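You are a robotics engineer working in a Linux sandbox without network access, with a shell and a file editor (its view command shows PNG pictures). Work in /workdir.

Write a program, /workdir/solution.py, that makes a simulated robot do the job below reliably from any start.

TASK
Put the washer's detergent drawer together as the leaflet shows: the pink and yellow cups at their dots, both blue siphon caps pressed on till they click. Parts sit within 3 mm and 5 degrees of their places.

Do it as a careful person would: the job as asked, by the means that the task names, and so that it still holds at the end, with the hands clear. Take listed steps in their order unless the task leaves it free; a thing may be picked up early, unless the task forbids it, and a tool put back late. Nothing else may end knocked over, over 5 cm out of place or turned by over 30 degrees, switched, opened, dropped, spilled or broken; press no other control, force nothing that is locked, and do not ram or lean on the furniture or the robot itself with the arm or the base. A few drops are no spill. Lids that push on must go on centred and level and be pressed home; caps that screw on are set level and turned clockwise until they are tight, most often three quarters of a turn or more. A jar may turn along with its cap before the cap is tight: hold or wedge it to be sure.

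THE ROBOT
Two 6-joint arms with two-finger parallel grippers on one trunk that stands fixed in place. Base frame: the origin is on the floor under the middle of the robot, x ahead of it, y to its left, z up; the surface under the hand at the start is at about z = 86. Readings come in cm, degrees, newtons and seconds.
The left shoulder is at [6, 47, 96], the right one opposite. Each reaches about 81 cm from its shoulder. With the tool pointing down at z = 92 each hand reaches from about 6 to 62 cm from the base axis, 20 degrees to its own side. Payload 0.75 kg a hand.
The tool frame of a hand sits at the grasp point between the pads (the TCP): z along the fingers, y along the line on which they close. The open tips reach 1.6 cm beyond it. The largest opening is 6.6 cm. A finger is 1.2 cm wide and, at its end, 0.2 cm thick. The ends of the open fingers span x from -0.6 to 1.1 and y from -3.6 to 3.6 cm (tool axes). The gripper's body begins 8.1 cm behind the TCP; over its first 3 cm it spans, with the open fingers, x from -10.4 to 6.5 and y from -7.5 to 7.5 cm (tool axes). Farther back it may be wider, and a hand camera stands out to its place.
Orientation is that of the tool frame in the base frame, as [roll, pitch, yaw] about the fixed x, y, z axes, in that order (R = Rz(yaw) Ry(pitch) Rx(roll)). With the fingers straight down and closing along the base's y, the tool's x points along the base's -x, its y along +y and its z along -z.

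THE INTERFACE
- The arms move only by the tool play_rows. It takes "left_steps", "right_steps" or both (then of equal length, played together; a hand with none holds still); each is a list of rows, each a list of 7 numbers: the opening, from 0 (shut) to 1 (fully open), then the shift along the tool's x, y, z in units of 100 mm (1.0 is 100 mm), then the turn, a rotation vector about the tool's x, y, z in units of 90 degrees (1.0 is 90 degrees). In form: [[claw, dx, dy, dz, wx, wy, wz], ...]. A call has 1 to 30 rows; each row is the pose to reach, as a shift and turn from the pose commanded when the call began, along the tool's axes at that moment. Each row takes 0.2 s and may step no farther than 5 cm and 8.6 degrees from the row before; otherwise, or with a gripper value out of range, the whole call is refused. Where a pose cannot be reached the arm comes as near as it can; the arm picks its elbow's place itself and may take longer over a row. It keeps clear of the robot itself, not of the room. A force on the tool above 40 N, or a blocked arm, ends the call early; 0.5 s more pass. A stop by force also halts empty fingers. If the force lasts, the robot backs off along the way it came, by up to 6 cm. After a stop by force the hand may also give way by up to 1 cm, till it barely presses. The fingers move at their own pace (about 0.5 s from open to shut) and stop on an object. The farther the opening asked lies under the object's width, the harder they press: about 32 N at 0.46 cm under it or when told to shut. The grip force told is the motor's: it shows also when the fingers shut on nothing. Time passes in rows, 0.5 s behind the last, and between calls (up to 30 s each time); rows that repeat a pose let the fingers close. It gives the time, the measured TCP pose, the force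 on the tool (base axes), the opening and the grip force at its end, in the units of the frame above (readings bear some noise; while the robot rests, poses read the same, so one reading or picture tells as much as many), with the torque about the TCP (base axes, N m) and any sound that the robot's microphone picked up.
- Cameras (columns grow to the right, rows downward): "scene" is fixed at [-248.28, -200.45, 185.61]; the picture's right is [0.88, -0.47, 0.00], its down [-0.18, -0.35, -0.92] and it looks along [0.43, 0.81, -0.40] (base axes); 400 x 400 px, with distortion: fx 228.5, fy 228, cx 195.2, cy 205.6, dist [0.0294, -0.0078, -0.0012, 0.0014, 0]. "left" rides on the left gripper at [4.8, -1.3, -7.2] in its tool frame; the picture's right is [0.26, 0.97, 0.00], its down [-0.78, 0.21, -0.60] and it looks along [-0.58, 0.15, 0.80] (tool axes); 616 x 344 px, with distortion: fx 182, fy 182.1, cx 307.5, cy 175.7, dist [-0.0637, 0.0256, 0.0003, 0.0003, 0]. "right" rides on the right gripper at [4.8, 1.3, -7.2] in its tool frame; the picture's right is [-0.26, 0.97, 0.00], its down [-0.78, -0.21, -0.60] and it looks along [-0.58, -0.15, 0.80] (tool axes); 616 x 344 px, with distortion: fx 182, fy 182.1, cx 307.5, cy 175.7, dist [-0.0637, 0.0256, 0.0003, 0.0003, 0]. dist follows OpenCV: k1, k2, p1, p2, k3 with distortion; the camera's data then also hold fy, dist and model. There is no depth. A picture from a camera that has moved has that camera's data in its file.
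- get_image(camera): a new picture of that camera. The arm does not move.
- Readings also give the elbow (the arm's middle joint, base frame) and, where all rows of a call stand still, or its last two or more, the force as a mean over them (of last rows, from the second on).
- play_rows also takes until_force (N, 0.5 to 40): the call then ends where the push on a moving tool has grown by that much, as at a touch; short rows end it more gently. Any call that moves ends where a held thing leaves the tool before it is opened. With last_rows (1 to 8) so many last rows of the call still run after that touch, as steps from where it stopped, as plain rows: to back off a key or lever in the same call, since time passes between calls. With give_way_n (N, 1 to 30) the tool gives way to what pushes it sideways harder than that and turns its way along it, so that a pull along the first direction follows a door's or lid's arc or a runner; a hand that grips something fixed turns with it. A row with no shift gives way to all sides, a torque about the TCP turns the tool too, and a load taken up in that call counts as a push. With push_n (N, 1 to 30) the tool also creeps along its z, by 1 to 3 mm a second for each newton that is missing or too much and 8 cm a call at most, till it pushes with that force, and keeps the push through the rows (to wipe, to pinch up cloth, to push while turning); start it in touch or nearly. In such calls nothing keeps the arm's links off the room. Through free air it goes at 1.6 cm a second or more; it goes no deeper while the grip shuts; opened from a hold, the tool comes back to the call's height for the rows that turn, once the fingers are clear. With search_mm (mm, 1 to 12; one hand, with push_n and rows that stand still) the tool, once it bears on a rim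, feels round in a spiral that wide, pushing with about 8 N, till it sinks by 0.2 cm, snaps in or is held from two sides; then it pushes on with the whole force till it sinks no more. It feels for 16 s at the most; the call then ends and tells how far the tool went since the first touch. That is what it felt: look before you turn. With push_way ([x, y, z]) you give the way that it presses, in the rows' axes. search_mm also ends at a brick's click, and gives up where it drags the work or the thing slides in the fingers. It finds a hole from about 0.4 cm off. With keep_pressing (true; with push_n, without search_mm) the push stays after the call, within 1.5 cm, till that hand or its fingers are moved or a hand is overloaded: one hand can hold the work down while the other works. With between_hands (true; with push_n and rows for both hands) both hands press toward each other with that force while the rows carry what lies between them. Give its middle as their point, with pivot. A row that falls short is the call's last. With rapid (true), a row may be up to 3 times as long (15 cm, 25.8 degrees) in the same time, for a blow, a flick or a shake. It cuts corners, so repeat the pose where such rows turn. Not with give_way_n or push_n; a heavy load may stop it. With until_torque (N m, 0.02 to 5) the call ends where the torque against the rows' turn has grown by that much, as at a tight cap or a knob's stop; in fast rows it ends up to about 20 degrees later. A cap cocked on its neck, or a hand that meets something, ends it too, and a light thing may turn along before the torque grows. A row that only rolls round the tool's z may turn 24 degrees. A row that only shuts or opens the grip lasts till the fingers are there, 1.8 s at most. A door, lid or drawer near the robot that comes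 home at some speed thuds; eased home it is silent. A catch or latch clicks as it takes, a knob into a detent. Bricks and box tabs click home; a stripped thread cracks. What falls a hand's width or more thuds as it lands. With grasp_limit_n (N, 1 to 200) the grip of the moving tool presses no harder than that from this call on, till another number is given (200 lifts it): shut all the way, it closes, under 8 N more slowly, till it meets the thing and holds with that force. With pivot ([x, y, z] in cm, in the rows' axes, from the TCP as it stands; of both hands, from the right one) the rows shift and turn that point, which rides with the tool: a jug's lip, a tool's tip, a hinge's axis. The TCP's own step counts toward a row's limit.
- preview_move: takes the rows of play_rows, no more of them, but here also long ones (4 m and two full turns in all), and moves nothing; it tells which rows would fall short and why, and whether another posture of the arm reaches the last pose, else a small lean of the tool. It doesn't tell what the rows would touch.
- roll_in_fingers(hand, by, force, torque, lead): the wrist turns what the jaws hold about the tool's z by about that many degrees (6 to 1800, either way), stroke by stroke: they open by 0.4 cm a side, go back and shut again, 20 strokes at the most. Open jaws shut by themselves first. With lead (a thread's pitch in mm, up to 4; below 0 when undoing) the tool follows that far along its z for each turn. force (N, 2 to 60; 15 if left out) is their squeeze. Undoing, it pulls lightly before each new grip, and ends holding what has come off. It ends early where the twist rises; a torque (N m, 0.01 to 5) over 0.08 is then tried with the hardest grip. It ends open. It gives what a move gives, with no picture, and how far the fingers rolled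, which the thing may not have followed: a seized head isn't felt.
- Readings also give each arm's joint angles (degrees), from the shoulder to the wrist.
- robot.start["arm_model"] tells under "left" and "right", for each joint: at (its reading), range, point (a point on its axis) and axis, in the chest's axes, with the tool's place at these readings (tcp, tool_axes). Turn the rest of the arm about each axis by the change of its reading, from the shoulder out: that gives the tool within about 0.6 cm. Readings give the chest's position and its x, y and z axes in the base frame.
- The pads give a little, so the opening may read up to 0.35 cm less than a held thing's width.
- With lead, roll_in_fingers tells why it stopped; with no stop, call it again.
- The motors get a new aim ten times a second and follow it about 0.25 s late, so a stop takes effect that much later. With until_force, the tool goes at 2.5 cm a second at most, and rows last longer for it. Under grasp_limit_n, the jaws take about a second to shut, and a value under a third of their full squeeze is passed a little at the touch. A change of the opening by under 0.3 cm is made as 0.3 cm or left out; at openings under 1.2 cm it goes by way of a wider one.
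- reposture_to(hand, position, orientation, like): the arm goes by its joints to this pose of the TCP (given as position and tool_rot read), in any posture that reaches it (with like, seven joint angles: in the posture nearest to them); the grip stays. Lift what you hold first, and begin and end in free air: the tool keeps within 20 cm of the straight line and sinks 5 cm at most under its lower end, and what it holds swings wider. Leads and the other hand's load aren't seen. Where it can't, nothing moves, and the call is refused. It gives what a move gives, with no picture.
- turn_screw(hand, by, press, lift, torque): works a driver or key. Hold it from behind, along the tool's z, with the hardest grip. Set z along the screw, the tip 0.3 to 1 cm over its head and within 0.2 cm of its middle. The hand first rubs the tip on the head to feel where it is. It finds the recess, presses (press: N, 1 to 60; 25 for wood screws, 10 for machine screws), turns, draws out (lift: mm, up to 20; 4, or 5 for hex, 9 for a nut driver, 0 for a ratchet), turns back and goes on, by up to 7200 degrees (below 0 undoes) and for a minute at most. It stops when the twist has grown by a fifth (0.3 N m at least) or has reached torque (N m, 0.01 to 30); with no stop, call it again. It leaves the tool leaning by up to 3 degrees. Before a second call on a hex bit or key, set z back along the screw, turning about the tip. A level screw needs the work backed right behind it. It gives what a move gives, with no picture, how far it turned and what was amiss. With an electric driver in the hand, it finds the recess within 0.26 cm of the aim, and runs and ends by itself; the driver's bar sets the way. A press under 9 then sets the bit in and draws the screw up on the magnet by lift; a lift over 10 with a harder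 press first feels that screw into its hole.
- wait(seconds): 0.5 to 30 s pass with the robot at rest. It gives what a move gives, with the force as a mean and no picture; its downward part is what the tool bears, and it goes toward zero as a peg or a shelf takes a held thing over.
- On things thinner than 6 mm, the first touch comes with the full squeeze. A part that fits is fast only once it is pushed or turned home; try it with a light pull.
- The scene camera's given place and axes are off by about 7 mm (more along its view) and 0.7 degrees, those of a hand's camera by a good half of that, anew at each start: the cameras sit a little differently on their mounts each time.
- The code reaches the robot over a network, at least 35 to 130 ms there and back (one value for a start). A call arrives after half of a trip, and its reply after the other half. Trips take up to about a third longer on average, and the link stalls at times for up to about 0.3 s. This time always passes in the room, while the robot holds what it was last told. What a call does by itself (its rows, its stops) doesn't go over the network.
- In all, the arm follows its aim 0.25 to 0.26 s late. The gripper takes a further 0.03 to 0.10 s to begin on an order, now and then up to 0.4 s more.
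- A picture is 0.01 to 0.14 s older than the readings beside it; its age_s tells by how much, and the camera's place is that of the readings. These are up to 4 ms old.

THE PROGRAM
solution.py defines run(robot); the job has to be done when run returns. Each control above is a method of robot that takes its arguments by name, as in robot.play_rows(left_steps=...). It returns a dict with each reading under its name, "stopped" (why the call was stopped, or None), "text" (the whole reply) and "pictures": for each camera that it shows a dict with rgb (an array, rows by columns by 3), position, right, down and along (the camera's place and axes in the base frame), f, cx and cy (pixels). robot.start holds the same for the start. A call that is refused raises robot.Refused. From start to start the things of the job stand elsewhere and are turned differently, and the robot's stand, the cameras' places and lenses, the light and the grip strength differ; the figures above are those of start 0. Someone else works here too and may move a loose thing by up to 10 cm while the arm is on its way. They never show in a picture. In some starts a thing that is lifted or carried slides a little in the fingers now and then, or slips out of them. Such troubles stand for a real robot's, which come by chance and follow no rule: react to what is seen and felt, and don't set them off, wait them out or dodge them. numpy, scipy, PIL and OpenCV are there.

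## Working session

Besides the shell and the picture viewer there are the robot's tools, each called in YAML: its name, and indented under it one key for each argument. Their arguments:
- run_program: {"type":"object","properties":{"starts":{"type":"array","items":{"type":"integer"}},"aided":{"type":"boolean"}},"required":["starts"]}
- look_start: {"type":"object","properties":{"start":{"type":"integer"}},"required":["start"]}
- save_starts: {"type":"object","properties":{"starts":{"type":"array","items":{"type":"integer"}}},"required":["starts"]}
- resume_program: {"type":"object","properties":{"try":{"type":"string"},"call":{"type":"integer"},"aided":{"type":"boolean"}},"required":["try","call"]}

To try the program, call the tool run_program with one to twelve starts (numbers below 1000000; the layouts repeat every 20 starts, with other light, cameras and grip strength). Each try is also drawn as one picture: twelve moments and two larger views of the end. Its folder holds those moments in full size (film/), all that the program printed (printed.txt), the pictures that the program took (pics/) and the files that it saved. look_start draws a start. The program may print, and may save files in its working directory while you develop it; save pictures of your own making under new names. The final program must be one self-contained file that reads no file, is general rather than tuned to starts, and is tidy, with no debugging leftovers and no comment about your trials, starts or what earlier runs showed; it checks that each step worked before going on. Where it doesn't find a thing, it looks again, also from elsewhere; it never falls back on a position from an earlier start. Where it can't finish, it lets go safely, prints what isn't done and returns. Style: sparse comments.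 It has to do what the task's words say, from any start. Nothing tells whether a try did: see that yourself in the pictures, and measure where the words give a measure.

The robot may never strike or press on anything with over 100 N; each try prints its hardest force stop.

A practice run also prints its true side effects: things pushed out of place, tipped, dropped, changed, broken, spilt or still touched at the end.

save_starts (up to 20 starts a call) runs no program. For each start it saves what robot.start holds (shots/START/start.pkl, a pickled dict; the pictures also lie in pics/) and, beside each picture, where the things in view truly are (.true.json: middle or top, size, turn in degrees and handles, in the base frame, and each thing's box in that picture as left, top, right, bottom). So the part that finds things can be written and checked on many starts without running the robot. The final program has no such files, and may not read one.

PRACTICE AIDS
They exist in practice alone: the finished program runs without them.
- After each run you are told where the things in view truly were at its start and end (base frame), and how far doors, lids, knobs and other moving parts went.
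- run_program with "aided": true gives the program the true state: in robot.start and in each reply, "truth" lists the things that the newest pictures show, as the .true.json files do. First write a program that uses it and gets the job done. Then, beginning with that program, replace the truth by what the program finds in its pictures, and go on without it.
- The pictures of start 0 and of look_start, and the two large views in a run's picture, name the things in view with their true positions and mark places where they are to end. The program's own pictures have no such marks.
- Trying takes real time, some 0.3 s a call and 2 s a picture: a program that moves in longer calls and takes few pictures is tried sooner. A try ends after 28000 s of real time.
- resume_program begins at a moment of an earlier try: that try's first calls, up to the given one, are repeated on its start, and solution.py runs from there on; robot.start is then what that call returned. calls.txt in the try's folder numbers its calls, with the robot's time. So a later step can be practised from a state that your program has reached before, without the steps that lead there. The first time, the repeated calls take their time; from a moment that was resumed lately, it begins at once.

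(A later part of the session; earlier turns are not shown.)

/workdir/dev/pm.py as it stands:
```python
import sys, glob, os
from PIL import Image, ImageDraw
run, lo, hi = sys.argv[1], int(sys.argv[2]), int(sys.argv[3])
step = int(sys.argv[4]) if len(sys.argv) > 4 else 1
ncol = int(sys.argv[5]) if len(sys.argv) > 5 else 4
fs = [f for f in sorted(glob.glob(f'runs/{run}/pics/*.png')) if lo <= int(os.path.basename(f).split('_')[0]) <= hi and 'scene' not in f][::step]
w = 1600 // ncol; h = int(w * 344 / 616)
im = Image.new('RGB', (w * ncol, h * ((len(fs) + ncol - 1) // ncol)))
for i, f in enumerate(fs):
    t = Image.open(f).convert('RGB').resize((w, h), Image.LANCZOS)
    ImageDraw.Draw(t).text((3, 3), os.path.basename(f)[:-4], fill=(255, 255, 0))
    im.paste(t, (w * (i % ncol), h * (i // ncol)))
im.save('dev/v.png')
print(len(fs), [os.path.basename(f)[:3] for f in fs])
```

```bash
cd /workdir && cat src/l_crew.py src/n_hands.py
```

```text
class Crew(World):
    """Moves the arms about the bench and takes the pictures that find the things."""
    LOOKOUTS = ((1, 0, 8, 26, -12, 31), (1, -5, 22, 22, -30, 32), (1, 10, 15, 35, -8, 27),
                (0, 0, 8, 26, 16, 31), (0, 0, 15, 36, 14, 26), (0, -10, 5, 28, 6, 22))

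    def __init__(self, robot):
        super().__init__(robot)
        self.field, self.busy = Field(20, 60, np.array([[40, -20], [40, 35]])), None

    def scene(self, *but):
        return Scene([(t.kind, t.pose()) for t in self.known(*but) if not isinstance(t.carrier, Arm)], self.field)

    def held(self, arm):
        return next((t for t in self.known() if t.carrier is arm), None)

    def load(self, arm):
        thing = self.held(arm)
        return thing and apply(thing.local(), thing.kind.skin)

    def check_grip(self, arm):
        if arm.grasp and arm.empty():
            raise Lost(f'the {self.held(arm).name} slipped out')

    @staticmethod
    def home(arm):
        inward = -25 * np.sign(arm.chain.shoulder[1])
        return arm.chain.ik(aimed(inward, 0, [*(arm.chain.shoulder + 22 * rot(Z, inward)[:, 0])[:2], BENCH + 32]))

    def travel(self, arm, goal):
        """Take an arm to joint angles, the other one out of the way first."""
        if self.busy not in (None, arm):
            self.park()
        self.busy = arm
        for _ in range(3):
            arrived = arm.follow(route(arm, goal, self.scene(), self.load(arm)), hold=1)
            self.check_grip(arm)
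            if arrived:
                return
        raise Trouble('the arm is blocked')

    def park(self):
        if self.busy:
            self.travel(self.busy, self.home(self.busy))
        self.busy = None

    def rise(self):
        """Lift both hands above everything on the bench, with nothing known of it yet."""
        for arm in self.arms:
            T = arm.pose()
            outward = unit((T[:3, 3] - arm.chain.shoulder) * [1, 1, 0])
            leaning = pose(rot(np.cross(outward, Z), 20) @ T[:3, :3], T[:3, 3])
            arm.follow([raised(arm.chain, leaning, BENCH + 31 - T[2, 3])])
        for arm in self.arms:
            arm.follow([self.home(arm)])

    def overview(self, side, yaw, tilt, x, y, height, wanted=None):
        arm = self.arms[side]
        arm.open()
        q = raised(arm.chain, aimed(yaw, tilt, [x, y, BENCH + height]), 0)
        if q is not None and min(self.scene().room(arm.chain, q, 6.6, self.load(arm))) > 1.5:
            self.travel(arm, q)
            self.view = self.scan(arm, wanted)

    def survey(self):
        self.rise()
        for place in self.LOOKOUTS:
            self.overview(*place)
        P = np.vstack([apply(t.pose(), t.kind.skin) for t in self.known() if t.kind is not LEAFLET])
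        back = (apply(self.shell.pose(), SHELL.skin) if self.shell.found() else P)[:, 0].max()
        self.field = Field(self.front_edge(P[:, 0].min()), back, P)
        note('FIELD', self.field.front, back, self.field.backs.max(), P[:, 0].min())
        if self.things['leaflet'].score < SURE:
            self.overview(1, -15, 25, 20, -35, 35, [self.things['leaflet']])

    def front_edge(self, nearest):
        """Where the bench ends: at a step in brightness a little in front of the nearest thing."""
        G = np.mgrid[nearest - 5:nearest + 2:0.25, -20:40:2, BENCH:BENCH + 1][..., 0].transpose(1, 2, 0)
        uv = self.view.project(apply(inv(self.busy.camera()), G))
        light, shown = np.log(self.view.pick(self.view.smooth.mean(2), uv) + 5), self.view.open_at(uv)
        rise = np.percentile((light[4:] - light[:-4]) * (shown[4:] & shown[:-4]), 65, axis=1)
        return G[np.flatnonzero(rise > 0.7 * rise.max()).max() + 1, 0, 0] if rise.max() > 0.15 else nearest

    def look(self, arm, *things):
        """One picture to update some things; gives how well each agreed."""
        self.view = arm.picture()
        return [self.track(arm, self.view, t, None if t.fixed else np.array(t.jolt())) for t in things]

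    def expect(self, arm, thing):
        """Look at a thing that ought to be in view; gives how well it agreed, or None if too little of it shows."""
        score, = self.look(arm, thing)
        if thing is self.shell and self.dots and self.anchor(arm, self.view):
            score = self.track(arm, self.view, thing)
        if score is not None and score < FAIR:
            thing.forget()
            raise Lost(f'the {thing.name} is not where it was')
        return score

    def inspect(self, point, distance, way=None):
        """Point a camera at a spot; gives its arm, or None if none gets there."""
        scene = self.scene()
        options = [(cost + (arm is not self.busy) + 4 * bool(arm.grasp), arm, q) for arm in self.arms
                   for cost, q in islice(vantages(arm, point, distance, scene, way, self.load(arm)), 1)]
        if options:
            _, arm, q = min(options, key=first)
            arm.open()
            self.travel(arm, q)
            return arm

    def locate(self, thing):
        """Find a thing: from round its last place, then from all over the bench. Tells whether it did."""
        wanted = [self.things['block']] * (thing.kind is STRAINER) + [thing]

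        def views():
            for distance, way in ((22, None), (18, [0.3, 0.5, -1]), (18, [0.3, -0.5, -1])) * (thing.last is not None):
                arm = self.inspect(apply(thing.last, thing.kind.middle), distance, way)
                yield arm and self.scan(arm, wanted)
            yield from (self.overview(*place, wanted) for place in self.LOOKOUTS[::-1])

        for count, _ in enumerate(views()):
            note('LOCATE', thing.name, count, float(thing.score))
            if thing.score > (SURE if count < 2 else GOOD):
                return True
        return False


class Hands(Crew):
    """Picks things up, puts them down and fits them into the shell."""

    def hover(self, arm, tool, rises):
        """Go above a tool pose, by the first of the rises that leaves room."""
        scene, load = self.scene(), self.load(arm)
        postures = [q for q in (raised(arm.chain, tool, rise) for rise in rises) if q is not None]
        if not postures:
            raise Trouble('a pose is out of reach')
        self.travel(arm, max(postures, key=lambda q: min(0.8, *scene.room(arm.chain, q, arm.span(), load))))

    def take(self, thing, way):
        arm, grasp, kind = way.arm, way.grasp, thing.kind
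        grip = inv(thing.pose()) @ way.tools[0]
        arm.opening = 6.6
        self.hover(arm, way.tools[0], (6, 8, 11))
        self.expect(arm, thing)
        scene, q = self.scene(), arm.chain.ik(thing.pose() @ grip)
        if q is None:
            raise Trouble('a pose is out of reach')
        arm.opening = max(np.minimum(6.6, grasp.width + np.array([kind.slack, 1.3, NARROW])), key=lambda o: min(0.25, scene.room(arm.chain, q, o)[0]))
        arm.line(shift(2.3 * Z) @ thing.pose() @ grip, stride=1.5)
        self.expect(arm, thing)
        for _ in range(3):
            arm.line(thing.pose() @ grip, stride=0.7)
            self.look(arm, thing)
            note('grip miss', log6(inv(thing.pose() @ grip) @ arm.pose()))
            if np.abs(log6(inv(thing.pose() @ grip) @ arm.pose())[:3]).max() < 0.2:
                break
        before = inv(arm.pose()) @ thing.pose()
        arm.fingers(0, grasp_limit_n=kind.force)
        note('width', arm.width, grasp.width, arm.reply[arm.side + '_grip_force'])
        if not -0.5 < arm.width - grasp.width < 0.6:
            thing.doubt(*thing.jolt())
            thing.upset()
            raise Lost(f'the grip on the {thing.name} missed')
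        ideal = inv(grasp.tool) @ kind.nearest(inv(grasp.tool), before)
        slip = log6(shift(-PAD) @ before @ inv(ideal) @ shift(PAD)) * [1, 0, 1, 0, 1, 0]
        thing.put(shift(PAD) @ exp6(slip) @ shift(-PAD) @ ideal, arm, 0.08, 0.04, 0.08, 0.7, 1.2, 0.7)
        arm.grasp, thing.fallen = grasp, False

    def lift(self, arm, rise):
        q = raised(arm.chain, arm.pose(), rise)
        if q is None:
            raise Trouble('a pose is out of reach')
        arm.line(shift(1.5 * Z) @ arm.pose(), arm.chain.fk(q), stride=1.2)
        self.check_grip(arm)

    def steer(self, arm, thing, *poses, **options):
        """Move the held thing through poses."""
        went = arm.line(*[T @ inv(thing.local()) for T in poses], **options)
        self.check_grip(arm)
        return went

    def carry(self, arm, thing, T, rise, rises):
        """Take the held thing above T; gives its turn about T that suits the arm."""
        way = best_way(Holds([arm], thing.kind, T, rise, False, self.scene(), [arm.grasp]))
        if way.cost == np.inf:
            raise Trouble(f'the {thing.name} cannot be put there')
        turn = thing.kind.nearest(T, way.tools[0] @ thing.local())
        self.hover(arm, T @ turn @ inv(thing.local()), rises)
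        thing.doubt(0.06, 0.01, 0.08, 0.2, 1, 0.2)
        return turn

    def release(self, arm):
        width, arm.grasp = arm.width, None
        arm.fingers(width + RELEASE + 0.1)

    def set_down(self, arm, thing, spot):
        T = spot @ self.carry(arm, thing, spot, 3, (3, 5))
        self.look(arm, thing)
        self.steer(arm, thing, shift(0.1 * Z) @ T, stride=0.7, free=False)
        T, hooked = thing.pose(), arm.grasp.fee
        self.release(arm)
        thing.rest(T, 0.3, 10 if thing.kind is CAP else 3)
        thing.upset()
        arm.fingers(arm.opening + 0.5)
        if hooked:
            arm.line(arm.pose() @ shift(-2 * Z))
        self.lift(arm, 5)
        if hooked:
            thing.forget()
        else:
            self.expect(arm, thing)

    def slide(self, arm, spot):
        shell = self.shell
        self.steer(arm, shell, *shift(0.25 * Z) @ sweep(shell.pose(), spot), spot, stride=1.5, free=False)
        T = shell.pose()
        self.release(arm)
        shell.rest(T, 0.3, 2)
        self.lift(arm, 6)
        self.expect(arm, shell)

    def insert(self, arm, thing, base, seat, side, nudge):
        """Lower a thing into its seat on base: one edge dips in first and finds its wall, the rest follows as it levels."""
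        travel, lean, nod, aside, stops, enough, shy, rails = ENTRIES[thing.kind]
        slant = np.array([np.sign(nod) * side, side, 0]) * aside

        def go(*steps, touching=True):
            poses = [shift(seat[:3, 3] + push * slant + height * Z + (nudge + shy * X) * (height > travel - 1)) @
                     pose(rot([-lean, nod, 0], side * tilt) @ seat[:3, :3]) for height, push, tilt in steps]
            went = self.steer(arm, thing, *[base.pose() @ T for T in poses], stride=0.3 if len(steps) > 1 else 0.6, free=not touching,
                              **{'until_force': 18} if touching else {})
            if touching:
                self.shell.doubt(0.1, 0.1, 0, 0, 0, 0.7)
                thing.doubt(0.04, 0.01, 0.04, 0.3, 1, 0.3)
            self.look(arm, *dict.fromkeys((self.shell, base, thing)))
            miss = (inv(base.pose()) @ thing.pose() - poses[-1])[:3, 3]
            note('GO', thing.name, np.array(steps[-1]), 'miss', miss, log6(inv(base.pose()) @ thing.pose() @ inv(poses[-1]))[3:], 'F', arm.reply[arm.side + '_wrist_force'][2])
            return miss if went else miss + 9 * Z

        def passed(steps):
            height = steps[-1][0]
            for _ in range(3 if rails and height == travel else 1):
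                astray, _, short = go(*steps)
                if abs(astray) < 0.17 or short > 0.38:
                    break
            if rails and height > 0 and abs(astray) > 0.45:
                return False
            if rails and 0.6 < short < travel - 1 and height == 0:
                short = go((-0.8, 0, 0))[2] - 0.8
            return short < (0.38 if height else enough) or rails and height > 0 and height + short < travel - 1

        for _ in range(4):
            if (np.abs(go((travel + 0.55 + (0.08 if shy else 0.04) * lean, -1, 1), touching=False)) < [0.12, 0.14, 0.4]).all():
                break
        stages = [[(height, 0, 0)] for height in (*stops, 0)]
        if lean:
            depth = max(travel - 0.9, 0)
            stages = [[(travel, -1, 1)], [(travel - 0.05, 0.6, 1), ((travel + depth) / 2, 0.8, 0.5), (depth, 0.9, 0)], *stages]
        if all(map(passed, stages)):
            return True
        self.steer(arm, thing, shift((BENCH + seat[2, 3] + travel + 1 - thing.pose()[2, 3] + FLOOR) * Z) @ thing.pose(), free=False)
        thing.doubt(*np.multiply(0.6, thing.jolt()))
        self.shell.doubt(0.2, 0.2, 0, 0, 0, 1)
        self.look(arm, self.shell, thing)
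        return False

    def fit_in(self, arm, thing, base, seat):
        shell = self.shell
        seat = seat @ self.carry(arm, thing, base.pose() @ seat, 6, BENCH + RIM_HEIGHT - (base.pose() @ seat)[2, 3] + np.array([2, 3.5, 5]))
        self.expect(arm, shell)
        self.look(arm, *dict.fromkeys((base, thing)))
        mark('above ' + thing.name)
        tool = base.pose() @ seat @ inv(thing.local())
        side = np.sign(-tool[:3, 2] @ base.pose()[:3, 1] + 1e-6)
        lean, nod = ENTRIES[thing.kind][1:3]
        leant = [base.pose() @ shift(seat[:3, 3] + 6 * Z) @ pose(rot([-lean, nod, 0], s) @ seat[:3, :3]) @ inv(thing.local()) for s in (side, -side)]
        strain = arm.chain.strain(arm.chain.solve(np.array(leant)))
        sides = [s for s, cost in zip((side, -side), strain) if cost <= strain.min() + 2]
        unsure = unit(tool[:3, 0] @ base.pose()[:3, :3] * [1, 1, 0]) if thing.kind is CAP else X
        for side, step in zip(sides * 4, (0, 0, 0.15, -0.15)):
            if self.insert(arm, thing, base, seat, side, step * unsure):
                break
            arm.grasp = thing.kind.grasp_like(inv(thing.local()), arm.grasp.width)
            if abs(arm.grasp.tilt) > 45:
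                raise Trouble(f'the {thing.name} has turned in the fingers')
        else:
            raise Trouble(f'the {thing.name} does not go in')
        self.release(arm)
        thing.put(inv(shell.pose()) @ base.pose() @ seat, shell, 0.12, 0.12, 0.3, 2, 2, 1.5)
        shell.doubt(0.05, 0.05, 0, 0, 0, 0.3)
        self.lift(arm, 4.5)

    def press(self, thing):
        """Press a cap home with the shut fingertips; tells whether it clicked."""
        scene, top = self.scene(), apply(thing.pose(), 3.7 * Z)
        aims = [(tilt, aimed(yaw, tilt, top) @ shift([-0.39 - 0.04 * min(tilt, 10), 0, -1.6])) for yaw in range(0, 360, 15) for tilt in range(0, 36, 5)]
        options = [(arm.chain.strain(q) + (tilt / 20) ** 2 + 0.5 * (arm is not self.busy), arm, T, q)
                   for arm in self.arms for (tilt, T), q in zip(aims, arm.chain.solve(np.array([T for _, T in aims])))]
        for cost, arm, tool, q in sorted(options, key=first):
            if cost == np.inf:
                raise Trouble(f'the {thing.name} is out of reach')
            if scene.room(arm.chain, q, 0)[1] > 1.5:
                break
        note('press', arm.side, cost, tipped(tool @ pose(rot(X, 180))))
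        arm.opening = 3.5
        self.hover(arm, tool, (2.5, 4))
        self.expect(arm, self.shell)
        self.look(arm, thing)
        tool = shift(apply(thing.pose(), 3.7 * Z) - top) @ tool
        arm.opening, clicks = 0, arm.clicks
        arm.line(shift(Z) @ tool, hold=3)
        if arm.line(shift(-0.1 * Z) @ tool, stride=0.4, free=False):
            note('touch', arm.reading[:3, 3], np.array(arm.reply[arm.side + '_wrist_force']))
            arm.bear_down()
        self.lift(arm, 3)
        arm.fingers(4)
        self.shell.doubt(0.4, 0.4, 0, 0, 0, 1.5)
        self.look(arm, self.shell, thing)
        return arm.clicks > clicks
```

```bash
cd /workdir && ls runs/036_start202/pics/*.png | xargs -n1 basename | cut -c1-5 | tr '\n' ' '; python dev/pm.py 036_start202 430 620 2 6
```

```text
000_l 000_r 000_s 010_r 013_r 016_r 020_l 023_l 025_l 028_l 030_l 033_l 035_l 039_l 041_l 047_l 051_l 052_l 055_l 057_l 060_l 062_l 064_l 068_l 069_l 072_l 074_l 076_l 080_l 082_l 083_l 086_l 088_l 090_l 093_l 095_l 098_l 099_l 104_r 107_r 109_r 111_r 114_r 118_r 123_r 128_l 130_l 132_l 135_l 138_l 140_l 141_l 144_l 146_l 148_l 151_l 152_l 155_l 156_l 164_l 165_l 166_l 169_r 172_r 174_r 176_r 179_r 183_r 188_r 193_l 195_l 197_l 200_l 202_l 203_l 206_l 208_l 210_l 213_l 214_l 216_l 217_l 225_l 226_l 227_l 232_r 234_r 236_r 239_r 242_r 247_r 251_l 254_l 256_l 259_l 261_l 262_l 264_l 266_l 268_l 270_l 274_l 275_l 277_l 279_l 281_l 284_l 286_l 287_l 289_l 292_l 294_l 296_l 298_l 300_l 304_l 305_l 308_l 310_l 312_l 317_l 321_r 323_r 325_r 328_r 330_r 331_r 333_r 335_r 337_r 339_r 341_r 343_r 345_r 348_r 350_r 355_r 356_r 361_l 363_l 365_l 371_l 374_l 376_l 378_l 383_l 387_r 389_r 391_r 394_r 396_r 401_r 405_l 407_l 409_l 414_l 417_l 419_l 421_l 426_l 429_l 431_l 433_l 438_l 441_l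 443_l 445_l 450_l 454_r 459_l 461_l 463_l 468_l 470_l 472_l 475_l 480_l 482_l 484_l 486_l 491_l 494_l 496_l 498_l 503_l 507_r 509_r 511_r 513_r 516_r 519_r 524_r 526_r 528_r 530_r 534_r 536_r 541_r 544_l 546_l 548_l 553_l 556_l 558_l 560_l 565_l 569_r 571_r 573_r 575_r 577_r 579_r 587_l 589_l 591_l 597_l 599_l 601_l 603_l 608_l 611_r 613_r 618_r 620_r 622_r 624_r 626_r 628_r 631_r 633_r 634_r 636_r 638_r 640_r 642_r 644_r 646_r 648_r 650_r 652_r 654_r 656_r 658_r 660_r 662_r 664_r 666_r 668_r 670_r 672_r 674_r 677_r 679_r 681_r 682_r 684_r 686_r 688_r 690_r 692_r 694_r 696_r 698_r 700_r 702_r 704_r 706_r 708_r 710_r 711_r 713_r 715_r 717_r 719_r 721_r 723_r 725_r 727_r 729_r 731_r 733_r 735_r 737_r 739_r 741_r 743_r 745_r 747_r 749_r 751_r 755_r 760_r 763_r 767_r 769_r 771_r 774_r 778_r 779_r 781_r 783_r 785_r 787_r 789_r 32 ['431', '438', '443', '450', '459', '463', '470', '475', '482', '486', '494', '498', '507', '511', '516', '524', '528', '534', '541', '546', '553', '558', '565', '571', '575', '579', '589', '597', '601', '608', '613', '620']
```

View /workdir/dev/v.png

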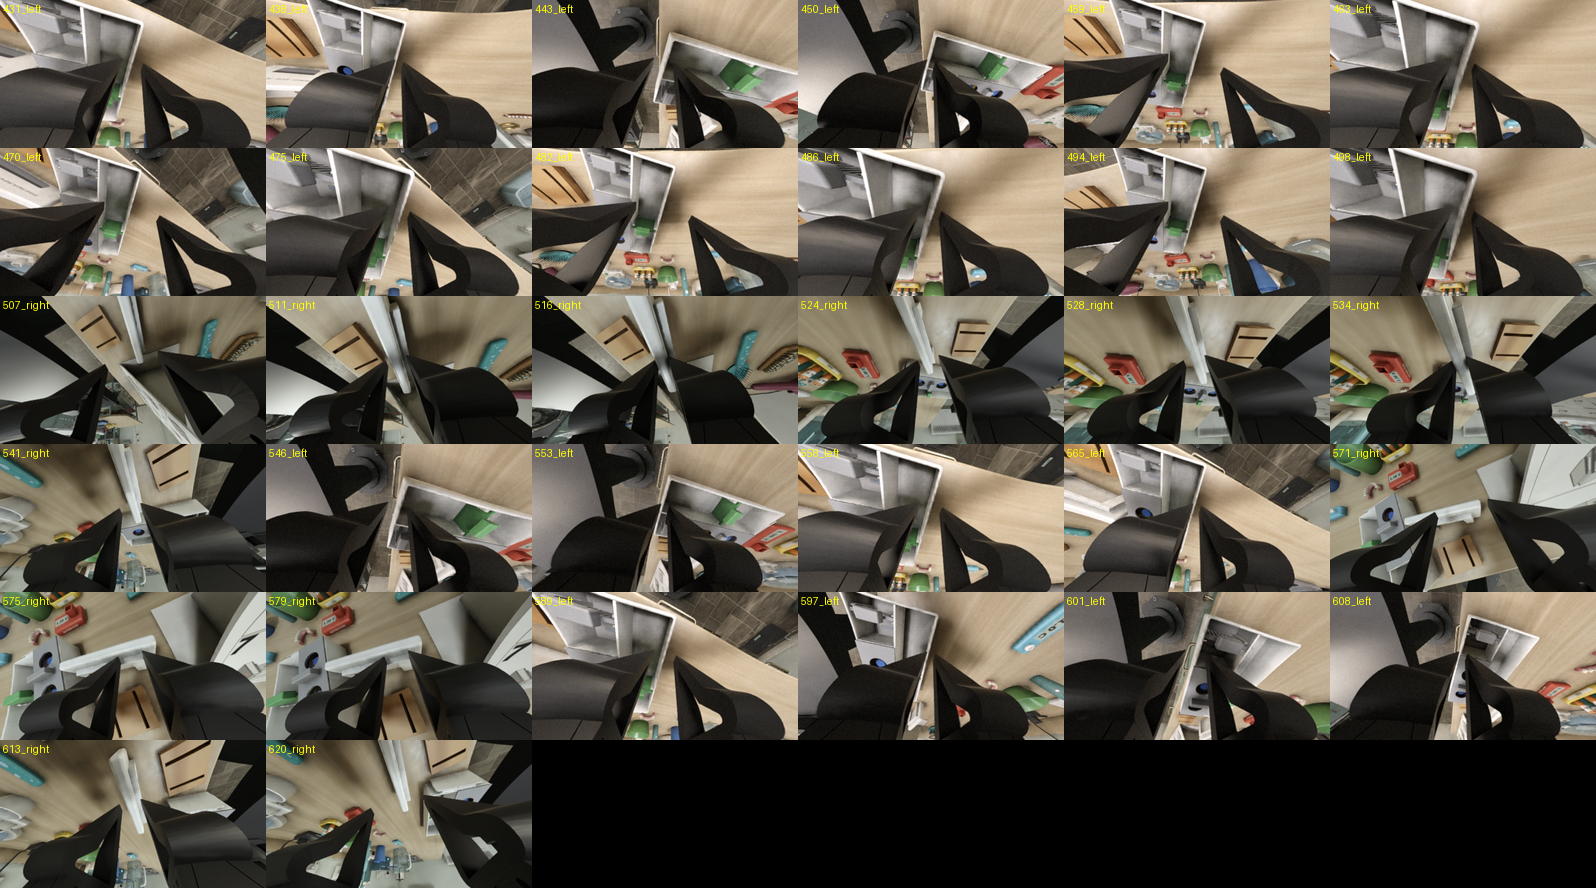

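```bash
cd /workdir && python dev/pm.py 036_start202 620 800 3 6; cat src/m_plan.py; git log --oneline 2>/dev/null | head -3; diff runs/035_start123/solution.py <(cat src/*.py) | head -60
```

```text
27 ['620', '626', '633', '638', '644', '650', '656', '662', '668', '674', '681', '686', '692', '698', '704', '710', '715', '721', '727', '733', '739', '745', '751', '763', '771', '779', '785']


def blindness(kind):
    """By grasp, what it costs that the camera sees the part only from above, or no longer sees its seat."""
    tilt = np.array([grasp.tilt for grasp in kind.grasps])
    return np.where(np.abs(tilt) > 45, np.inf, np.maximum(0, -tilt / 13) ** 2 * ENTRIES[kind].rails + np.maximum(0, (tilt - 28) / 10) ** 2)


class Planner:
    """Chooses the next pick and place: a part to its seat, or else a move that makes that easier."""
    EASY, HARD, DETOUR = 6.5, 20, 10

    def __init__(self, arms, loose, riding, seats, field, penalty, held=None):
        """loose holds poses on the bench by name; those riding in the shell and the open seats are in the shell's frame."""
        self.arms, self.loose, self.riding, self.seats, self.field = arms, loose, riding, seats, field
        self.penalty, self.held, self.memo = penalty, held, {}

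    def at(self, name, state):
        return state[name] if name in state else state['shell'] @ self.riding[name]

    def scene(self, state, *but):
        poses = {n: self.at(n, state) for n in (*state, *self.riding) if n in state or 'shell' not in but}
        return Scene([(KINDS[n], T) for n, T in poses.items() if n not in but and T is not self.loose.get(self.held)], self.field)

    def holds(self, name, T, rise, picking, state, but=()):
        """Holds of a thing at T; checked for room among state, if that is given."""
        if name == self.held and T is self.loose[name]:
            return Held(self.arms, KINDS[name])
        key = name, T.tobytes(), picking, but
        if state is self.loose and key in self.memo:
            return self.memo[key]
        scene = state and self.scene(state, name, *but)
        if state and name == 'shell':
            scene = scene.plus(*[(KINDS[n], T @ seat) for n, seat in self.riding.items()])
        found = Holds(self.arms, KINDS[name], T, rise, picking, scene)
        if self.held and name == 'shell':
            found.bound[[bool(arm.grasp) for arm in self.arms]] = np.inf
        if state is self.loose:
            self.memo[key] = found
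        return found

    def seating(self, name, state, check, mover=None):
        """The way from a part's place to its seat. Unless check is set, room is only checked where mover does not matter."""
        T, seat = self.at(name, state), state['shell'] @ self.seats[name]
        if check:
            ends = self.holds(name, T, 3, True, state), self.holds(name, seat, 6, False, state)
        else:
            ends = (self.holds(name, T, 3, True, None if mover == name or name not in state else self.loose, (mover,)),
                    self.holds(name, seat, 6, False, None if mover == 'shell' else self.loose, (mover,)))
        return best_way(*ends, extra=self.penalty[name] + blindness(KINDS[name]))

    def handling(self, name):
        """What it costs, in a state, to pick a part up so that it can be stood somewhere."""
        standing = [self.holds(name, T, 3, False, None).bound for T in self.spots(name, KINDS[name].drops, 40)]
        extra = self.penalty[name] + (np.min(standing, 0) if standing else blindness(KINDS[name]))
        return lambda state, check: best_way(self.holds(name, self.at(name, state), 3, True, state if check else None), extra=extra).cost

    def later(self, name, state):
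        others = [n for n in self.seats if n != name and n in state and tipped(state[n]) < 30]
        return sum(min(self.DETOUR, self.seating(n, state, False, 'shell').cost) for n in others)

    def spots(self, name, rests, count, near=()):
        """Free poses on the bench, anywhere or near given ones; for the shell, those to which it can slide."""
        kind, here, scene = KINDS[name], self.at(name, self.loose), self.scene(self.loose, name)
        x0, x1, (y0, y1) = self.field.front, self.field.backs.max(), self.field.sides
        sliding = kind is SHELL
        close = min(1.0, scene.gaps(apply(here, kind.skin)).min() - 0.1) if sliding else 0
        for _ in range(25 * count * bool(rests)):
            T = shift([RNG.uniform(x0, x1), RNG.uniform(y0, y1), 0]) @ spin(RNG.uniform(0, 360)) @ rests[RNG.integers(len(rests))]
            if near:
                T = near[RNG.integers(len(near))]
                T = shift(T[:3, 3] + RNG.normal(0, 2, 3) * [1, 1, 0]) @ spin(RNG.normal(0, 12)) @ pose(T[:3, :3])
            P = apply(T, kind.skin)
            if P[:, 0].min() < x0 + (3.5 if kind is CAP else -1.2 if kind in (SHELL, COVER) else 1.5) or self.field.beyond(P).max() > 0.5:
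                continue
            if sliding and angle(T[:3, 0], here[:3, 0]) > 140:
                continue
            if scene.gaps(P).min() > (1.5 if sliding else 2.5) and (not sliding or all(
                    scene.gaps(apply(between(here, T, f), kind.skin)).min() > close for f in np.linspace(0.05, 0.95, 14))):
                yield T
                count -= 1
                if not count:
                    return

    def gliding(self, T):
        """By arm and grasp: infinity unless the joints can follow the shell's slide to T without a jump."""
        tools = sweep(self.loose['shell'], T)[:, None] @ np.array([grasp.tool for grasp in SHELL.grasps])
        paths = [(arm.chain, arm.chain.solve(tools)) for arm in self.arms]
        return np.array([np.where((np.abs(np.diff(q, axis=0)) < 50).all((0, 2)), chain.strain(q).max(0) / 4, np.inf) for chain, q in paths])

    def glides(self, T, way):
        scene, chain = self.scene(self.loose, 'shell'), way.arm.chain
        return all(min(scene.room(chain, q, 1)) > 0.3 for q in chain.solve(sweep(self.loose['shell'], T) @ way.grasp.tool)[1:])

    def detour(self, mover, rests, after, fee):
        """The best spot for mover, by the cost of taking it there and of what comes after: (total, mover, way, spot)."""
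        here, kind = self.at(mover, self.loose), KINDS[mover]
        pick = self.holds(mover, here, 3, True, self.loose)

        def total(T, check):
            extra = self.penalty[mover] * (mover != self.held) + (self.gliding(T) if kind is SHELL else 0)
            way = best_way(pick, self.holds(mover, T, 3, False, self.loose if check else None), extra=extra)
            if way.cost == np.inf or check and kind is SHELL and not self.glides(T, way):
                return np.inf,
            far = np.linalg.norm((T - here)[:3, 3]) / 40
            overhang = max(0, self.field.front + 2 - (T @ SEATS['panel'])[0, 3]) * (kind is SHELL)
            return fee + 0.6 * way.cost + far + overhang + after({**self.loose, mover: kind.settled(T)}, check), mover, way, T

        best = np.inf,
        for attempt in range(4 * (best_way(pick).cost < np.inf)):
            spots = self.spots(mover, rests, 60, best[3:]) if best[0] < np.inf else self.spots(mover, rests, 300)
            for bound, T in sorted(((total(T, False)[0], T) for T in spots), key=first)[:60]:
                if bound < best[0] - 0.3:
                    best = min(best, total(T, True), key=first)
            if attempt and best[0] < np.inf:
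                break
        return best

    def aside(self, name):
        kind = KINDS[name]
        return self.best([self.detour(name, rests, lambda state, check: 0, fee) for rests, fee in ((kind.drops, 0), (kind.rests[1:], 9))], name)

    def choose(self, name, blind=False):
        """The thing to move next, the way, and its spot on the bench (None for the seat). A blind cap is only laid down anew."""
        kind, loose, here = KINDS[name], self.loose, self.at(name, self.loose)
        if self.held not in (None, name):
            return self.aside(self.held)
        way = Way(np.inf) if blind else self.seating(name, loose, True)
        options = [(way.cost, name, way, None)]
        if way.cost > self.EASY and not blind:
            options.append(self.detour(name, kind.drops, lambda state, check: self.seating(name, state, check, name).cost, 5))
            options.append(self.detour('shell', SHELL.drops, lambda state, check: self.seating(name, state, check, 'shell').cost +
                                       self.later(name, state), 3 - self.later(name, loose)))
        if min(options, key=first)[0] > self.HARD:
            handling = self.handling(name)
            now = np.inf if blind or self.held else handling(loose, True)
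            near = [n for n in loose if n in ('shell', *self.seats) and n != name and np.linalg.norm((loose[n] - here)[:3, 3]) < 25]
            for other in [name] + near * (not self.held):
                lying = tipped(self.at(other, loose)) > 30
                option = self.detour(other, KINDS[other].rests[1:] if lying else KINDS[other].drops, handling, 3 * (other != name))
                if option[0] < now - 1:
                    options.append((option[0] + self.HARD - 8, *option[1:]))
        if min(options, key=first)[0] == np.inf and self.held and not kind.drops:
            return self.aside(name)
        if min(options, key=first)[0] == np.inf and best_way(self.holds(name, here, 3, True, loose)).cost < np.inf:
            options += [self.detour(mover, KINDS[mover].drops, lambda state, check: RNG.uniform(0, 2) + np.linalg.norm(
                (self.at(name, state) - state['shell'])[:3, 3]) / 4, 0) for mover in (name, 'shell')]
        return self.best(options, name)

    @staticmethod
    def best(options, name):
        best = min(options, key=first)
        if best[0] == np.inf:
            raise Trouble(f'no way to handle the {name}')
        return best[1:]
1543c1543,1544
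<             return fee + 0.6 * way.cost + far + after({**self.loose, mover: kind.settled(T)}, check), mover, way, T
---
>             overhang = max(0, self.field.front + 2 - (T @ SEATS['panel'])[0, 3]) * (kind is SHELL)
>             return fee + 0.6 * way.cost + far + overhang + after({**self.loose, mover: kind.settled(T)}, check), mover, way, T
1999,2074d1999
< 
< 
< # ---- development harness (not part of the final program) ----
< import pickle, base64, zlib, traceback, time as _time
< LOG = []
< class Recorder:
<     def __init__(self, robot):
<         self._r, self.start, self.Refused, self.n, self.truth, self.pic, self.t = robot, robot.start, robot.Refused, 0, robot.start.get('truth'), None, 0
<     def __getattr__(self, name):
<         def call(**kw):
<             r = getattr(self._r, name)(**kw)
<             self.n += 1; self.t = r.get('time_s', self.t)
<             if r.get('truth'): self.truth = r['truth']
<             if name == 'get_image':
<                 p = dict(r['pictures'][kw['camera']]); p['rgb'] = cv2.imencode('.png', p['rgb'])[1].tobytes(); self.pic = p
<                 LOG.append(dict(k='pic', n=self.n, side=kw['camera'], pic=p, truth=r.get('truth'), pre=snap(), tag=caller()))
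<             else:
<                 LOG.append(dict(k='move', n=self.n, name=name, kw=kw, tag=caller(), reply={k: v for k, v in r.items() if k not in ('pictures',)}))
<                 odd = [l for l in r['text'].split('\n') if any(w in l.lower() for w in ('sound', 'heard', 'click', 'thud'))]
<                 if r.get('stopped') or odd: note('REPLY', r.get('stopped'), odd)
<             return r
<         return call
< def caller():
<     return '/'.join(f.name for f in traceback.extract_stack() if f.filename.endswith('solution.py') and f.name not in ('call', 'caller', 'run', 'send', 'picture', 'wrapped', 'main'))
< JOB = None
< def snap():
<     J = JOB
<     if J is None or not hasattr(J, 'things'): return None
<     ref = lambda c: None if c is None else ('arm', c.side) if isinstance(c, Arm) else ('thing', c.name)
<     plain = lambda o, skip: {k: v for k, v in vars(o).items() if k not in skip}
<     return pickle.dumps(dict(x=J.belief.x, P=J.belief.P,
<         arms=[{**plain(a, ('robot', 'belief', 'chain', 'reply')), 'grasp': a.grasp and next((n, k.grasps.index(a.grasp)) for n, k in KINDS.items() if a.grasp in k.grasps), 'reply': {k: v for k, v in a.reply.items() if k not in ('pictures', 'truth', 'arm_model')}, 'chain': vars(a.chain)} for a in J.arms],
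<         things={n: {**plain(t, ('belief', 'kind', 'carrier')), 'carrier': ref(t.carrier)} for n, t in J.things.items()},
<         job={**plain(J, ('belief', 'arms', 'things', 'shell', 'busy', 'robot', 'view')), 'busy': ref(J.busy), 'field': vars(J.field)}))
< def oldgrasp(d,n,k):
<     if 'penalty' in d['job'] or not n.startswith('cap') or k<6: return k
<     return next(i for i,g in enumerate(CAP.grasps) if g.width<2 and g.tilt==[-55,-55,55,60,65,70,90,-90][k-6])
< def restore(blob, robot, cls):
<     d = pickle.loads(blob); J = cls.__new__(cls); J.belief = Belief(); J.belief.x, J.belief.P = d['x'].copy(), d['P'].copy(); J.arms = []; J.things = {}
<     for v in d['arms']:
<         a = Arm.__new__(Arm); a.wood = []; vars(a).update(v); a.chain = Chain.__new__(Chain); vars(a.chain).update(v['chain']); a.robot, a.belief = robot, J.belief; a.grasp = v.get('grasp') and KINDS[v['grasp'][0]].grasps[oldgrasp(d,*v['grasp']) % len(KINDS[v['grasp'][0]].grasps)]; J.arms.append(a)
<     J.arms = tuple(J.arms)
<     for n, v in d['things'].items():
<         t = Thing.__new__(Thing); t.sided=t.fallen=t.perched=False; t.fixed=n in d["job"].get("done",()); t.lead=0; vars(t).update(v); t.kind, t.belief = KINDS[n], J.belief; J.things[n] = t
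<     deref = lambda c: None if c is None else J.arms[c[1] == 'right'] if c[0] == 'arm' else J.things[c[1]]
<     for t in J.things.values(): t.carrier = deref(t.carrier)
<     J.penalty = {name: np.zeros((2, len(kind.grasps))) for name, kind in KINDS.items()}; J.released, J.presses, J.troubles, J.doubts, J.dots = set(), [], [], {}, None; vars(J).update(d['job']); J.busy = deref(J.busy); J.shell = J.things['shell']; J.robot = robot
<     J.penalty = {n: p if p.shape[1] == len(KINDS[n].grasps) else np.zeros((2, len(KINDS[n].grasps))) for n, p in J.penalty.items()}
<     f = J.field; J.field = Field(20, 60, np.array([[40, -20], [40, 35]])) if isinstance(f, dict) else Field(f[0], f[1], np.array([[30, f[2]], [30, f[3] - 5]]))
<     if isinstance(f, dict): vars(J.field).update(f)
<     return J
< NOTES = []
< def note(*a):
<     NOTES.append(f'[{REC.n}] ' + ' '.join(np.array2string(x, precision=2, suppress_small=True, max_line_width=200) if isinstance(x, np.ndarray) else f'{x:.2f}' if isinstance(x, float) else str(x) for x in a))
```

View /workdir/dev/v.png

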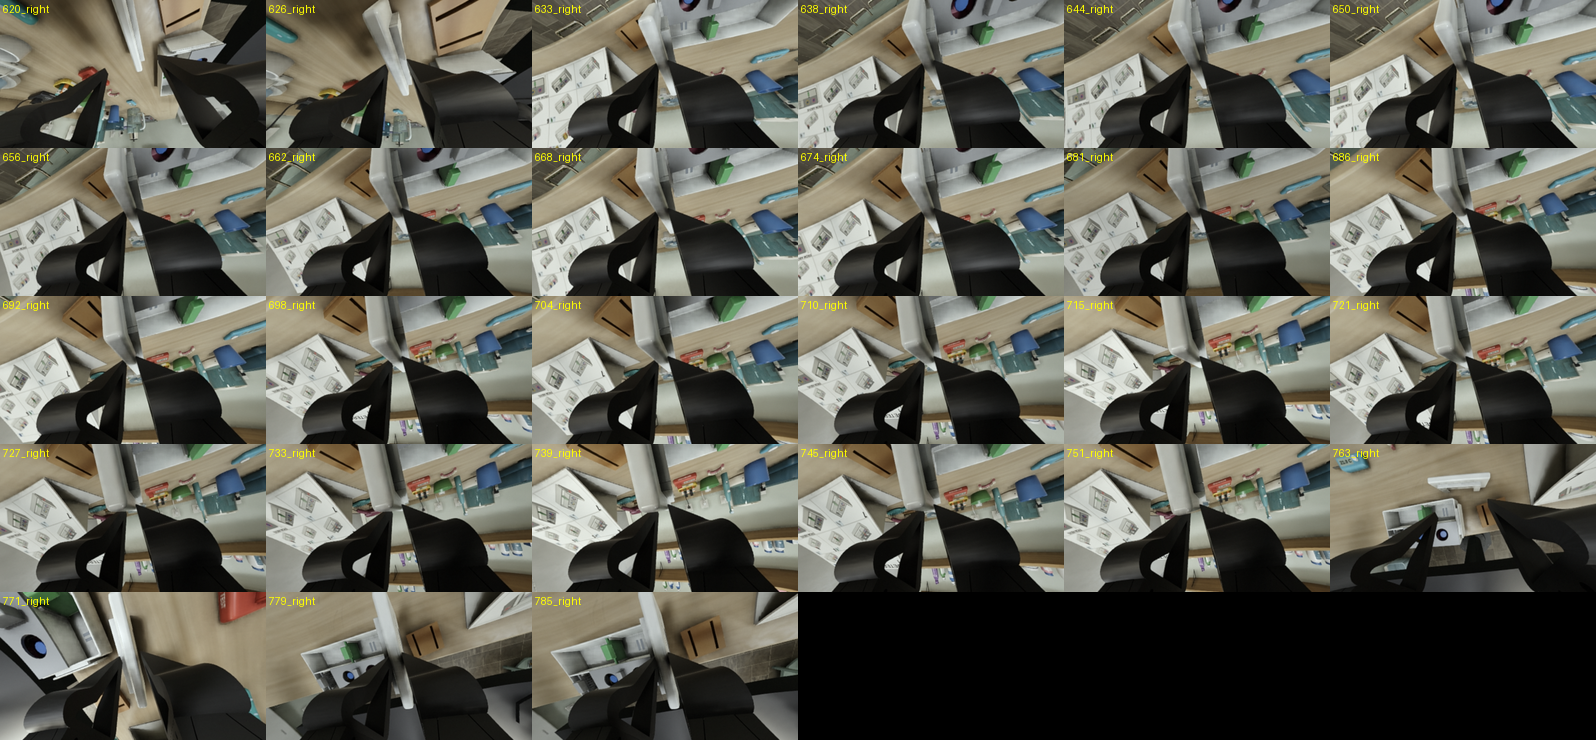

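```bash
cd /workdir && cat dev/p4.py; cat dev/lib.py | head -40; tail -25 dev/p4.txt; cat dev/n.sh dev/ok.sh dev/build.sh dev/x3.py dev/final.py
```

```text
exec(open('dev/lay.py').read())
import multiprocessing as mp
FLIP=len(sys.argv)>2
SEAT={'pink':shift((DOTS[0],CHANNEL,FLOOR)),'yellow':shift((DOTS[1],CHANNEL,FLOOR)),'cap 1':shift((DOTS[0],CHANNEL,1.2)),'cap 2':shift((DOTS[1],CHANNEL,1.2)),'cover':shift((-2.65,CHANNEL,4.65)),'gate':shift((-1.55,-3,FLOOR)),'strainer':shift((9.15,CHANNEL,FLOOR)),'panel':shift((-11.75,0,0))}
AR=tuple(ARMS); SEAT=SEATS
for a in AR: a.grasp=None
def one(s):
    Lo=layout(s); t0=time.time()
    if s==2: Lo['cover']=(COVER,at(56.6,-8.8,-89))
    loose={n.replace('cap','cap '):T for n,(k,T) in Lo.items()}
    for n in loose:
        if FLIP and n[:3]=='cap' and tipped(loose[n])>45: loose[n]=CAP.settled(loose[n]@shift(3.7*Z)@pose(rot(Y,180)))
    P=np.vstack([apply(T,k.skin) for n,(k,T) in Lo.items() if n!='leaflet']); field=(P[:,0].min()-float(os.environ.get("EDGE",0)),P[:,0].max(),P[:,1].min(),P[:,1].max()+5)
    seated={}; out=f'{s:2d}'
    for n in SEAT:
        if n not in loose: continue
        out+=f' |{n[:2]}'
        for k in range(5):
            try: m,w,G=Planner(AR,loose,seated,{k:v for k,v in SEAT.items() if k not in seated},field,{k:0 for k in KINDS}).choose(n)
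            except Trouble: out+=' FAIL'; break
            tl=angle(w.tools[1][:3,2],-Z)
            if G is None: out+=f' {w.arm.side[0]}{w.cost:.1f}/{tl:.0f}'; break
            out+=f' [{m[:2]} {w.arm.side[0]}{w.cost:.0f}'+(f' {G[0,3]:.0f},{G[1,3]:.0f},{heading(G):.0f}' if m=='shell' else f' {w.grasp.tilt}'+'e'*(w.grasp.width==3.7))+']'; loose[m]=KINDS[m].settled(G)
        del loose[n]; seated[n]=SEAT[n]
    return out+f' t{time.time()-t0:.0f}'
if __name__=='__main__':
    with mp.Pool(2) as p:
        for o in p.imap(one,range(20) if len(sys.argv)<2 or sys.argv[1]=='all' else map(int,sys.argv[1].split(','))): print(o)
import glob,pickle,json,sys,os,time
for f in sorted(glob.glob('/workdir/src/*.py')): exec(compile(open(f).read(),f,'exec'))
np.set_printoptions(precision=3,suppress=True,linewidth=200)
def campose(p):
    R=np.array([p['right'],p['down'],p['along']]).T; u,_,v=np.linalg.svd(R); return pose(u@v,p['position'])
def toolpose(r,s): return pose(Rotation.from_euler('xyz',r[s+'_tool_rot'],degrees=True).as_matrix(),r[s+'_position'])
def oldlog(run):
    out={}
    for n,r,m in pickle.load(open(run+'/log.pkl','rb')):
        (s,p),=r['pictures'].items(); v=View(p); v.T=campose(p); v.side=s; v.tool=toolpose(m,s); v.width=m[s+'_width']; v.lens=inv(v.tool)@v.T; out[n]=v
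    return out
def big(v,sc=3,gamma=1): return cv2.resize(((v.rgb[...,::-1]/255.)**gamma*255).astype(np.uint8),None,fx=sc,fy=sc,interpolation=cv2.INTER_CUBIC)
def dots(im,uv,sc=3,col=(0,0,255),r=0):
    for k,u in enumerate((np.asarray(uv)+.5)*sc-.5):
        if abs(u).max()<1e4: cv2.circle(im,(int(round(u[0])),int(round(u[1]))),r,col if np.ndim(col)==1 else tuple(map(int,col[k])),-1)
    return im
def overlay(v,seen,sc=3,im=None,r=1):
    im=big(v,sc) if im is None else im
    m=getattr(seen,'met',np.ones(seen.count))
    return dots(im,seen.uv,sc,np.where((m>.25)[:,None],[0,200,0],[0,0,255]),r)
def crop(im,c,w,h):
    im=cv2.copyMakeBorder(im,h,h,w,w,0); x,y=int(np.clip(c[0],0,im.shape[1]-2*w))+w-w//2,int(np.clip(c[1],0,im.shape[0]-2*h))+h-h//2; return im[y:y+h,x:x+w].copy()
def sheet(ims,nc,name='/workdir/dev/v.png',labels=None):
    ims=list(ims)
    for im,l in zip(ims,labels or []): cv2.putText(im,str(l),(3,13),0,.45,(0,0,0),3); cv2.putText(im,str(l),(3,13),0,.45,(0,255,255),1)
    while len(ims)%nc: ims.append(ims[0]*0)
    cv2.imwrite(name,np.vstack([np.hstack(ims[i:i+nc]) for i in range(0,len(ims),nc)]))
 0 |pi l0.4/0 |ye l0.4/0 |ca [ca l4 -55] l0.0/0 |ca [ca l4 55] l0.0/0 |co [sh l0 35,8,87] r4.8/15 |ga r2.4/25 |st [sh l0 36,5,87] r8.4/40 |pa r0.3/5 t47
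 1 |pi l0.4/0 |ye l0.4/0 |ca [ca l4 -55] l0.0/0 |ca [ca l4 -55] l0.0/0 |co l1.9/20 |ga l0.1/5 |st l0.5/10 |pa l3.4/25 t36
 2 |pi l1.0/15 |ye l2.0/20 |ca [ca l4 -55] l0.6/10 |ca [ca l7 65] l1.1/20 |co [co r4 -20] l1.5/20 |ga l3.9/35 |st [sh l0 45,8,-131] r1.1/20 |pa [sh l0 46,4,-179] [sh l0 45,4,-173] [pa r1 10] [sh l0 41,11,93] r3.9/15 t856
 3 |pi l0.4/0 |ye l0.5/5 |ca [ca l4 60] l0.0/0 |ca [ca r0 -90] [ca l4 -55] l0.1/0 |co [co r0 0] l0.1/0 |ga l4.0/30 |st r5.7/35 |pa l3.7/25 t756
 4 |pi l1.7/20 |ye [sh l0 50,24,-30] l0.5/0 |ca [ca l4 -55] l0.0/0 |ca l0.7/20 |co [co r3 25] l0.1/0 |ga [sh l1 45,6,-5] r2.4/30 |st [sh l1 45,12,-60] [sh l0 42,10,-90] r3.1/30 |pa l7.2/40 t195
 5 |pi l0.4/0 |ye l0.5/5 |ca l0.0/0 |ca [ca l4 -55] l0.1/0 |co [sh l1 40,8,45] r3.3/25 |ga l1.2/20 |st l2.8/30 |pa r0.5/5 t88
 6 |pi l0.7/10 |ye l2.1/20 |ca [ca r0 -90] [ca l4 -55] l0.3/10 |ca [ca r5 -55] l1.1/20 |co [co r0 10] l1.4/20 |ga [sh l0 36,3,-93] r1.2/20 |st r0.2/5 |pa [sh l0 41,6,-6] r1.1/20 t281
 7 |pi l1.7/10 |ye l0.5/5 |ca [ca l4 -55] l0.7/10 |ca [ca r5 -55] l0.1/0 |co r5.4/30 |ga l1.9/25 |st l3.6/30 |pa r1.6/20 t85
 8 |pi l0.5/5 |ye l1.0/15 |ca [ca r4 50] l0.2/10 |ca [ca r4 -55] l0.5/10 |co [sh l0 31,6,-92] r4.3/25 |ga r1.3/20 |st r0.1/5 |pa [sh l1 37,9,43] r0.3/5 t85
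 9 |pi l0.5/5 |ye l0.9/10 |ca [ca l4 -55] l0.2/0 |ca [ca r0 -90] [ca r4 50] l0.5/10 |co [co r0 0] l0.6/10 |ga l2.5/30 |st r2.5/25 |pa [sh l0 36,5,5] r0.5/5 t263
10 |pi l0.4/0 |ye l0.6/5 |ca [ca l4 55] l0.0/0 |ca [ca r0 90e] [ca l4 -55] l0.2/10 |co [co r1 10] l0.3/5 |ga l1.6/25 |st l3.2/30 |pa [pa r0 10] l0.2/0 t150
11 |pi l0.4/0 |ye l0.6/5 |ca [ca l4 55] l0.0/0 |ca [ca l4 -55] l0.2/10 |co [co r3 -20] l5.3/35 |ga l0.8/15 |st l2.3/25 |pa [pa r1 5] l0.4/10 t70
12 |pi l0.6/5 |ye l1.1/15 |ca [ca l0 90e] [ca l4 -55] l0.2/10 |ca [ca l4 50] l0.9/20 |co [co r1 10] l0.8/15 |ga l4.2/35 |st [sh l0 42,8,-124] r1.2/10 |pa [sh l0 39,9,101] r2.5/5 t75
13 |pi l0.7/10 |ye l1.1/15 |ca [ca l4 -55] l0.2/10 |ca [ca r4 50] l0.6/10 |co [sh l0 36,4,-109] r3.0/25 |ga r1.5/20 |st r0.4/5 |pa [sh l1 37,3,-3] r0.3/10 t39
14 |pi l1.3/15 |ye [sh l0 46,5,-94] l2.9/20 |ca [ca l0 -90] [ca l4 -55] l0.6/10 |ca [ca r0 -90] [ca l4 -55] l1.4/20 |co [sh l1 40,2,-7] r3.8/20 |ga r0.7/15 |st [sh r0 40,-3,-9] r2.8/30 |pa r0.1/5 t146
15 |pi l0.4/0 |ye l0.5/5 |ca l0.0/0 |ca [ca l0 90e] [ca l4 -50] l0.1/0 |co [co r6 25] l0.1/0 |ga l3.7/30 |st [sh l0 39,12,-140] r2.9/25 |pa l4.4/35 t69
16 |pi l0.4/0 |ye l0.4/0 |ca l0.0/0 |ca [ca l7 -55] l0.0/0 |co [co r0 5] l0.2/0 |ga l3.4/30 |st [sh l0 35,8,-77] r1.2/20 |pa l5.1/35 t27
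17 |pi l0.5/5 |ye l0.9/10 |ca [ca l4 65] l0.1/0 |ca [ca r0 -90] [ca r4 50] l0.4/10 |co [sh l0 29,6,-91] r6.0/20 |ga r1.6/15 |st r0.2/5 |pa [sh l0 36,9,45] r0.2/5 t85
18 |pi l0.5/0 |ye l0.9/10 |ca l0.0/0 |ca [ca l8 65] l0.3/10 |co [pa r3 20] [co r2 15] l5.4/30 |ga l0.8/15 |st l2.7/30 |pa l0.3/0 t56
19 |pi l0.8/10 |ye l1.9/20 |ca [ca l0 90e] [ca r4 -55] l0.3/10 |ca [ca l5 -55] l1.1/20 |co [co r6 45] l1.3/20 |ga l2.0/25 |st [sh l0 50,19,-36] l3.7/35 |pa l5.0/35 t69
#!/bin/bash
# usage: n.sh RUN [pattern]  -> compact notes
grep -E "${2:-.}" runs/$1/notes.txt | grep -Ev "^(left_|right_|time_s|left joints|right joints|chest|heard)" | sed 's/  */ /g; s/\[ /[/g; s/ \]/]/g; s/\b0\././g' | cut -c1-${3:-150}
#!/bin/bash
# usage: ok.sh NNN : offsets, snaps and troubles of a batch
cd /workdir; export OMP_NUM_THREADS=1
python dev/sc.py "$1_*" | cut -c5-
for d in runs/$1_*; do echo ${d#runs/} snaps $(grep -c 'snap' $d/notes.txt) shifted $(grep -c SHIFTED $d/notes.txt) $(grep TROUBLE $d/notes.txt | sed 's/TROUBLE the//' | cut -c1-60); done
#!/bin/bash
# usage: dev/build.sh [extra files]; concatenates src + extras into solution.py
cd /workdir; cat src/*.py "$@" > solution.py; python3 -m py_compile solution.py
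def run(robot):
    develop(robot, Job, Job.work)
# builds the clean solution.py (or the file named) from src
import glob,re,sys,ast
out=(sys.argv+['solution.py'])[1]
text=''.join(open(f).read() for f in sorted(glob.glob('/workdir/src/*.py')))
text=''.join(l for l in text.splitlines(True) if not re.match(r'\s*(thing\.fallen and )?(note|mark)\(',l))
text+='\n\ndef run(robot):\n    Job(robot).work()\n'
assert not re.search(r'\b(note|mark)\(',text)
open(out,'w').write(text); tree=ast.parse(text)
for f in ast.walk(tree):
    if isinstance(f,ast.FunctionDef):
        N=[n for n in ast.walk(f) if isinstance(n,ast.Name)]
        u={n.id for n in N if isinstance(n.ctx,ast.Store)}|{a.arg for a in f.args.args}
        u-={n.id for n in N if isinstance(n.ctx,ast.Load)}|{'_','self'}
        if u: print('unused in',f.name,u)
names=[n.name for n in ast.walk(tree) if isinstance(n,(ast.FunctionDef,ast.ClassDef))]+[a.asname or a.name for n in tree.body if isinstance(n,(ast.Import,ast.ImportFrom)) for a in n.names]+[t.id for n in tree.body if isinstance(n,ast.Assign) for g in n.targets for t in ast.walk(g) if isinstance(t,ast.Name)]
print('once:',[n for n in set(names) if len(re.findall(r'\b'+n+r'\b',text))<2])
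print(len(text.splitlines()),'lines, longest',max(map(len,text.splitlines())))
```

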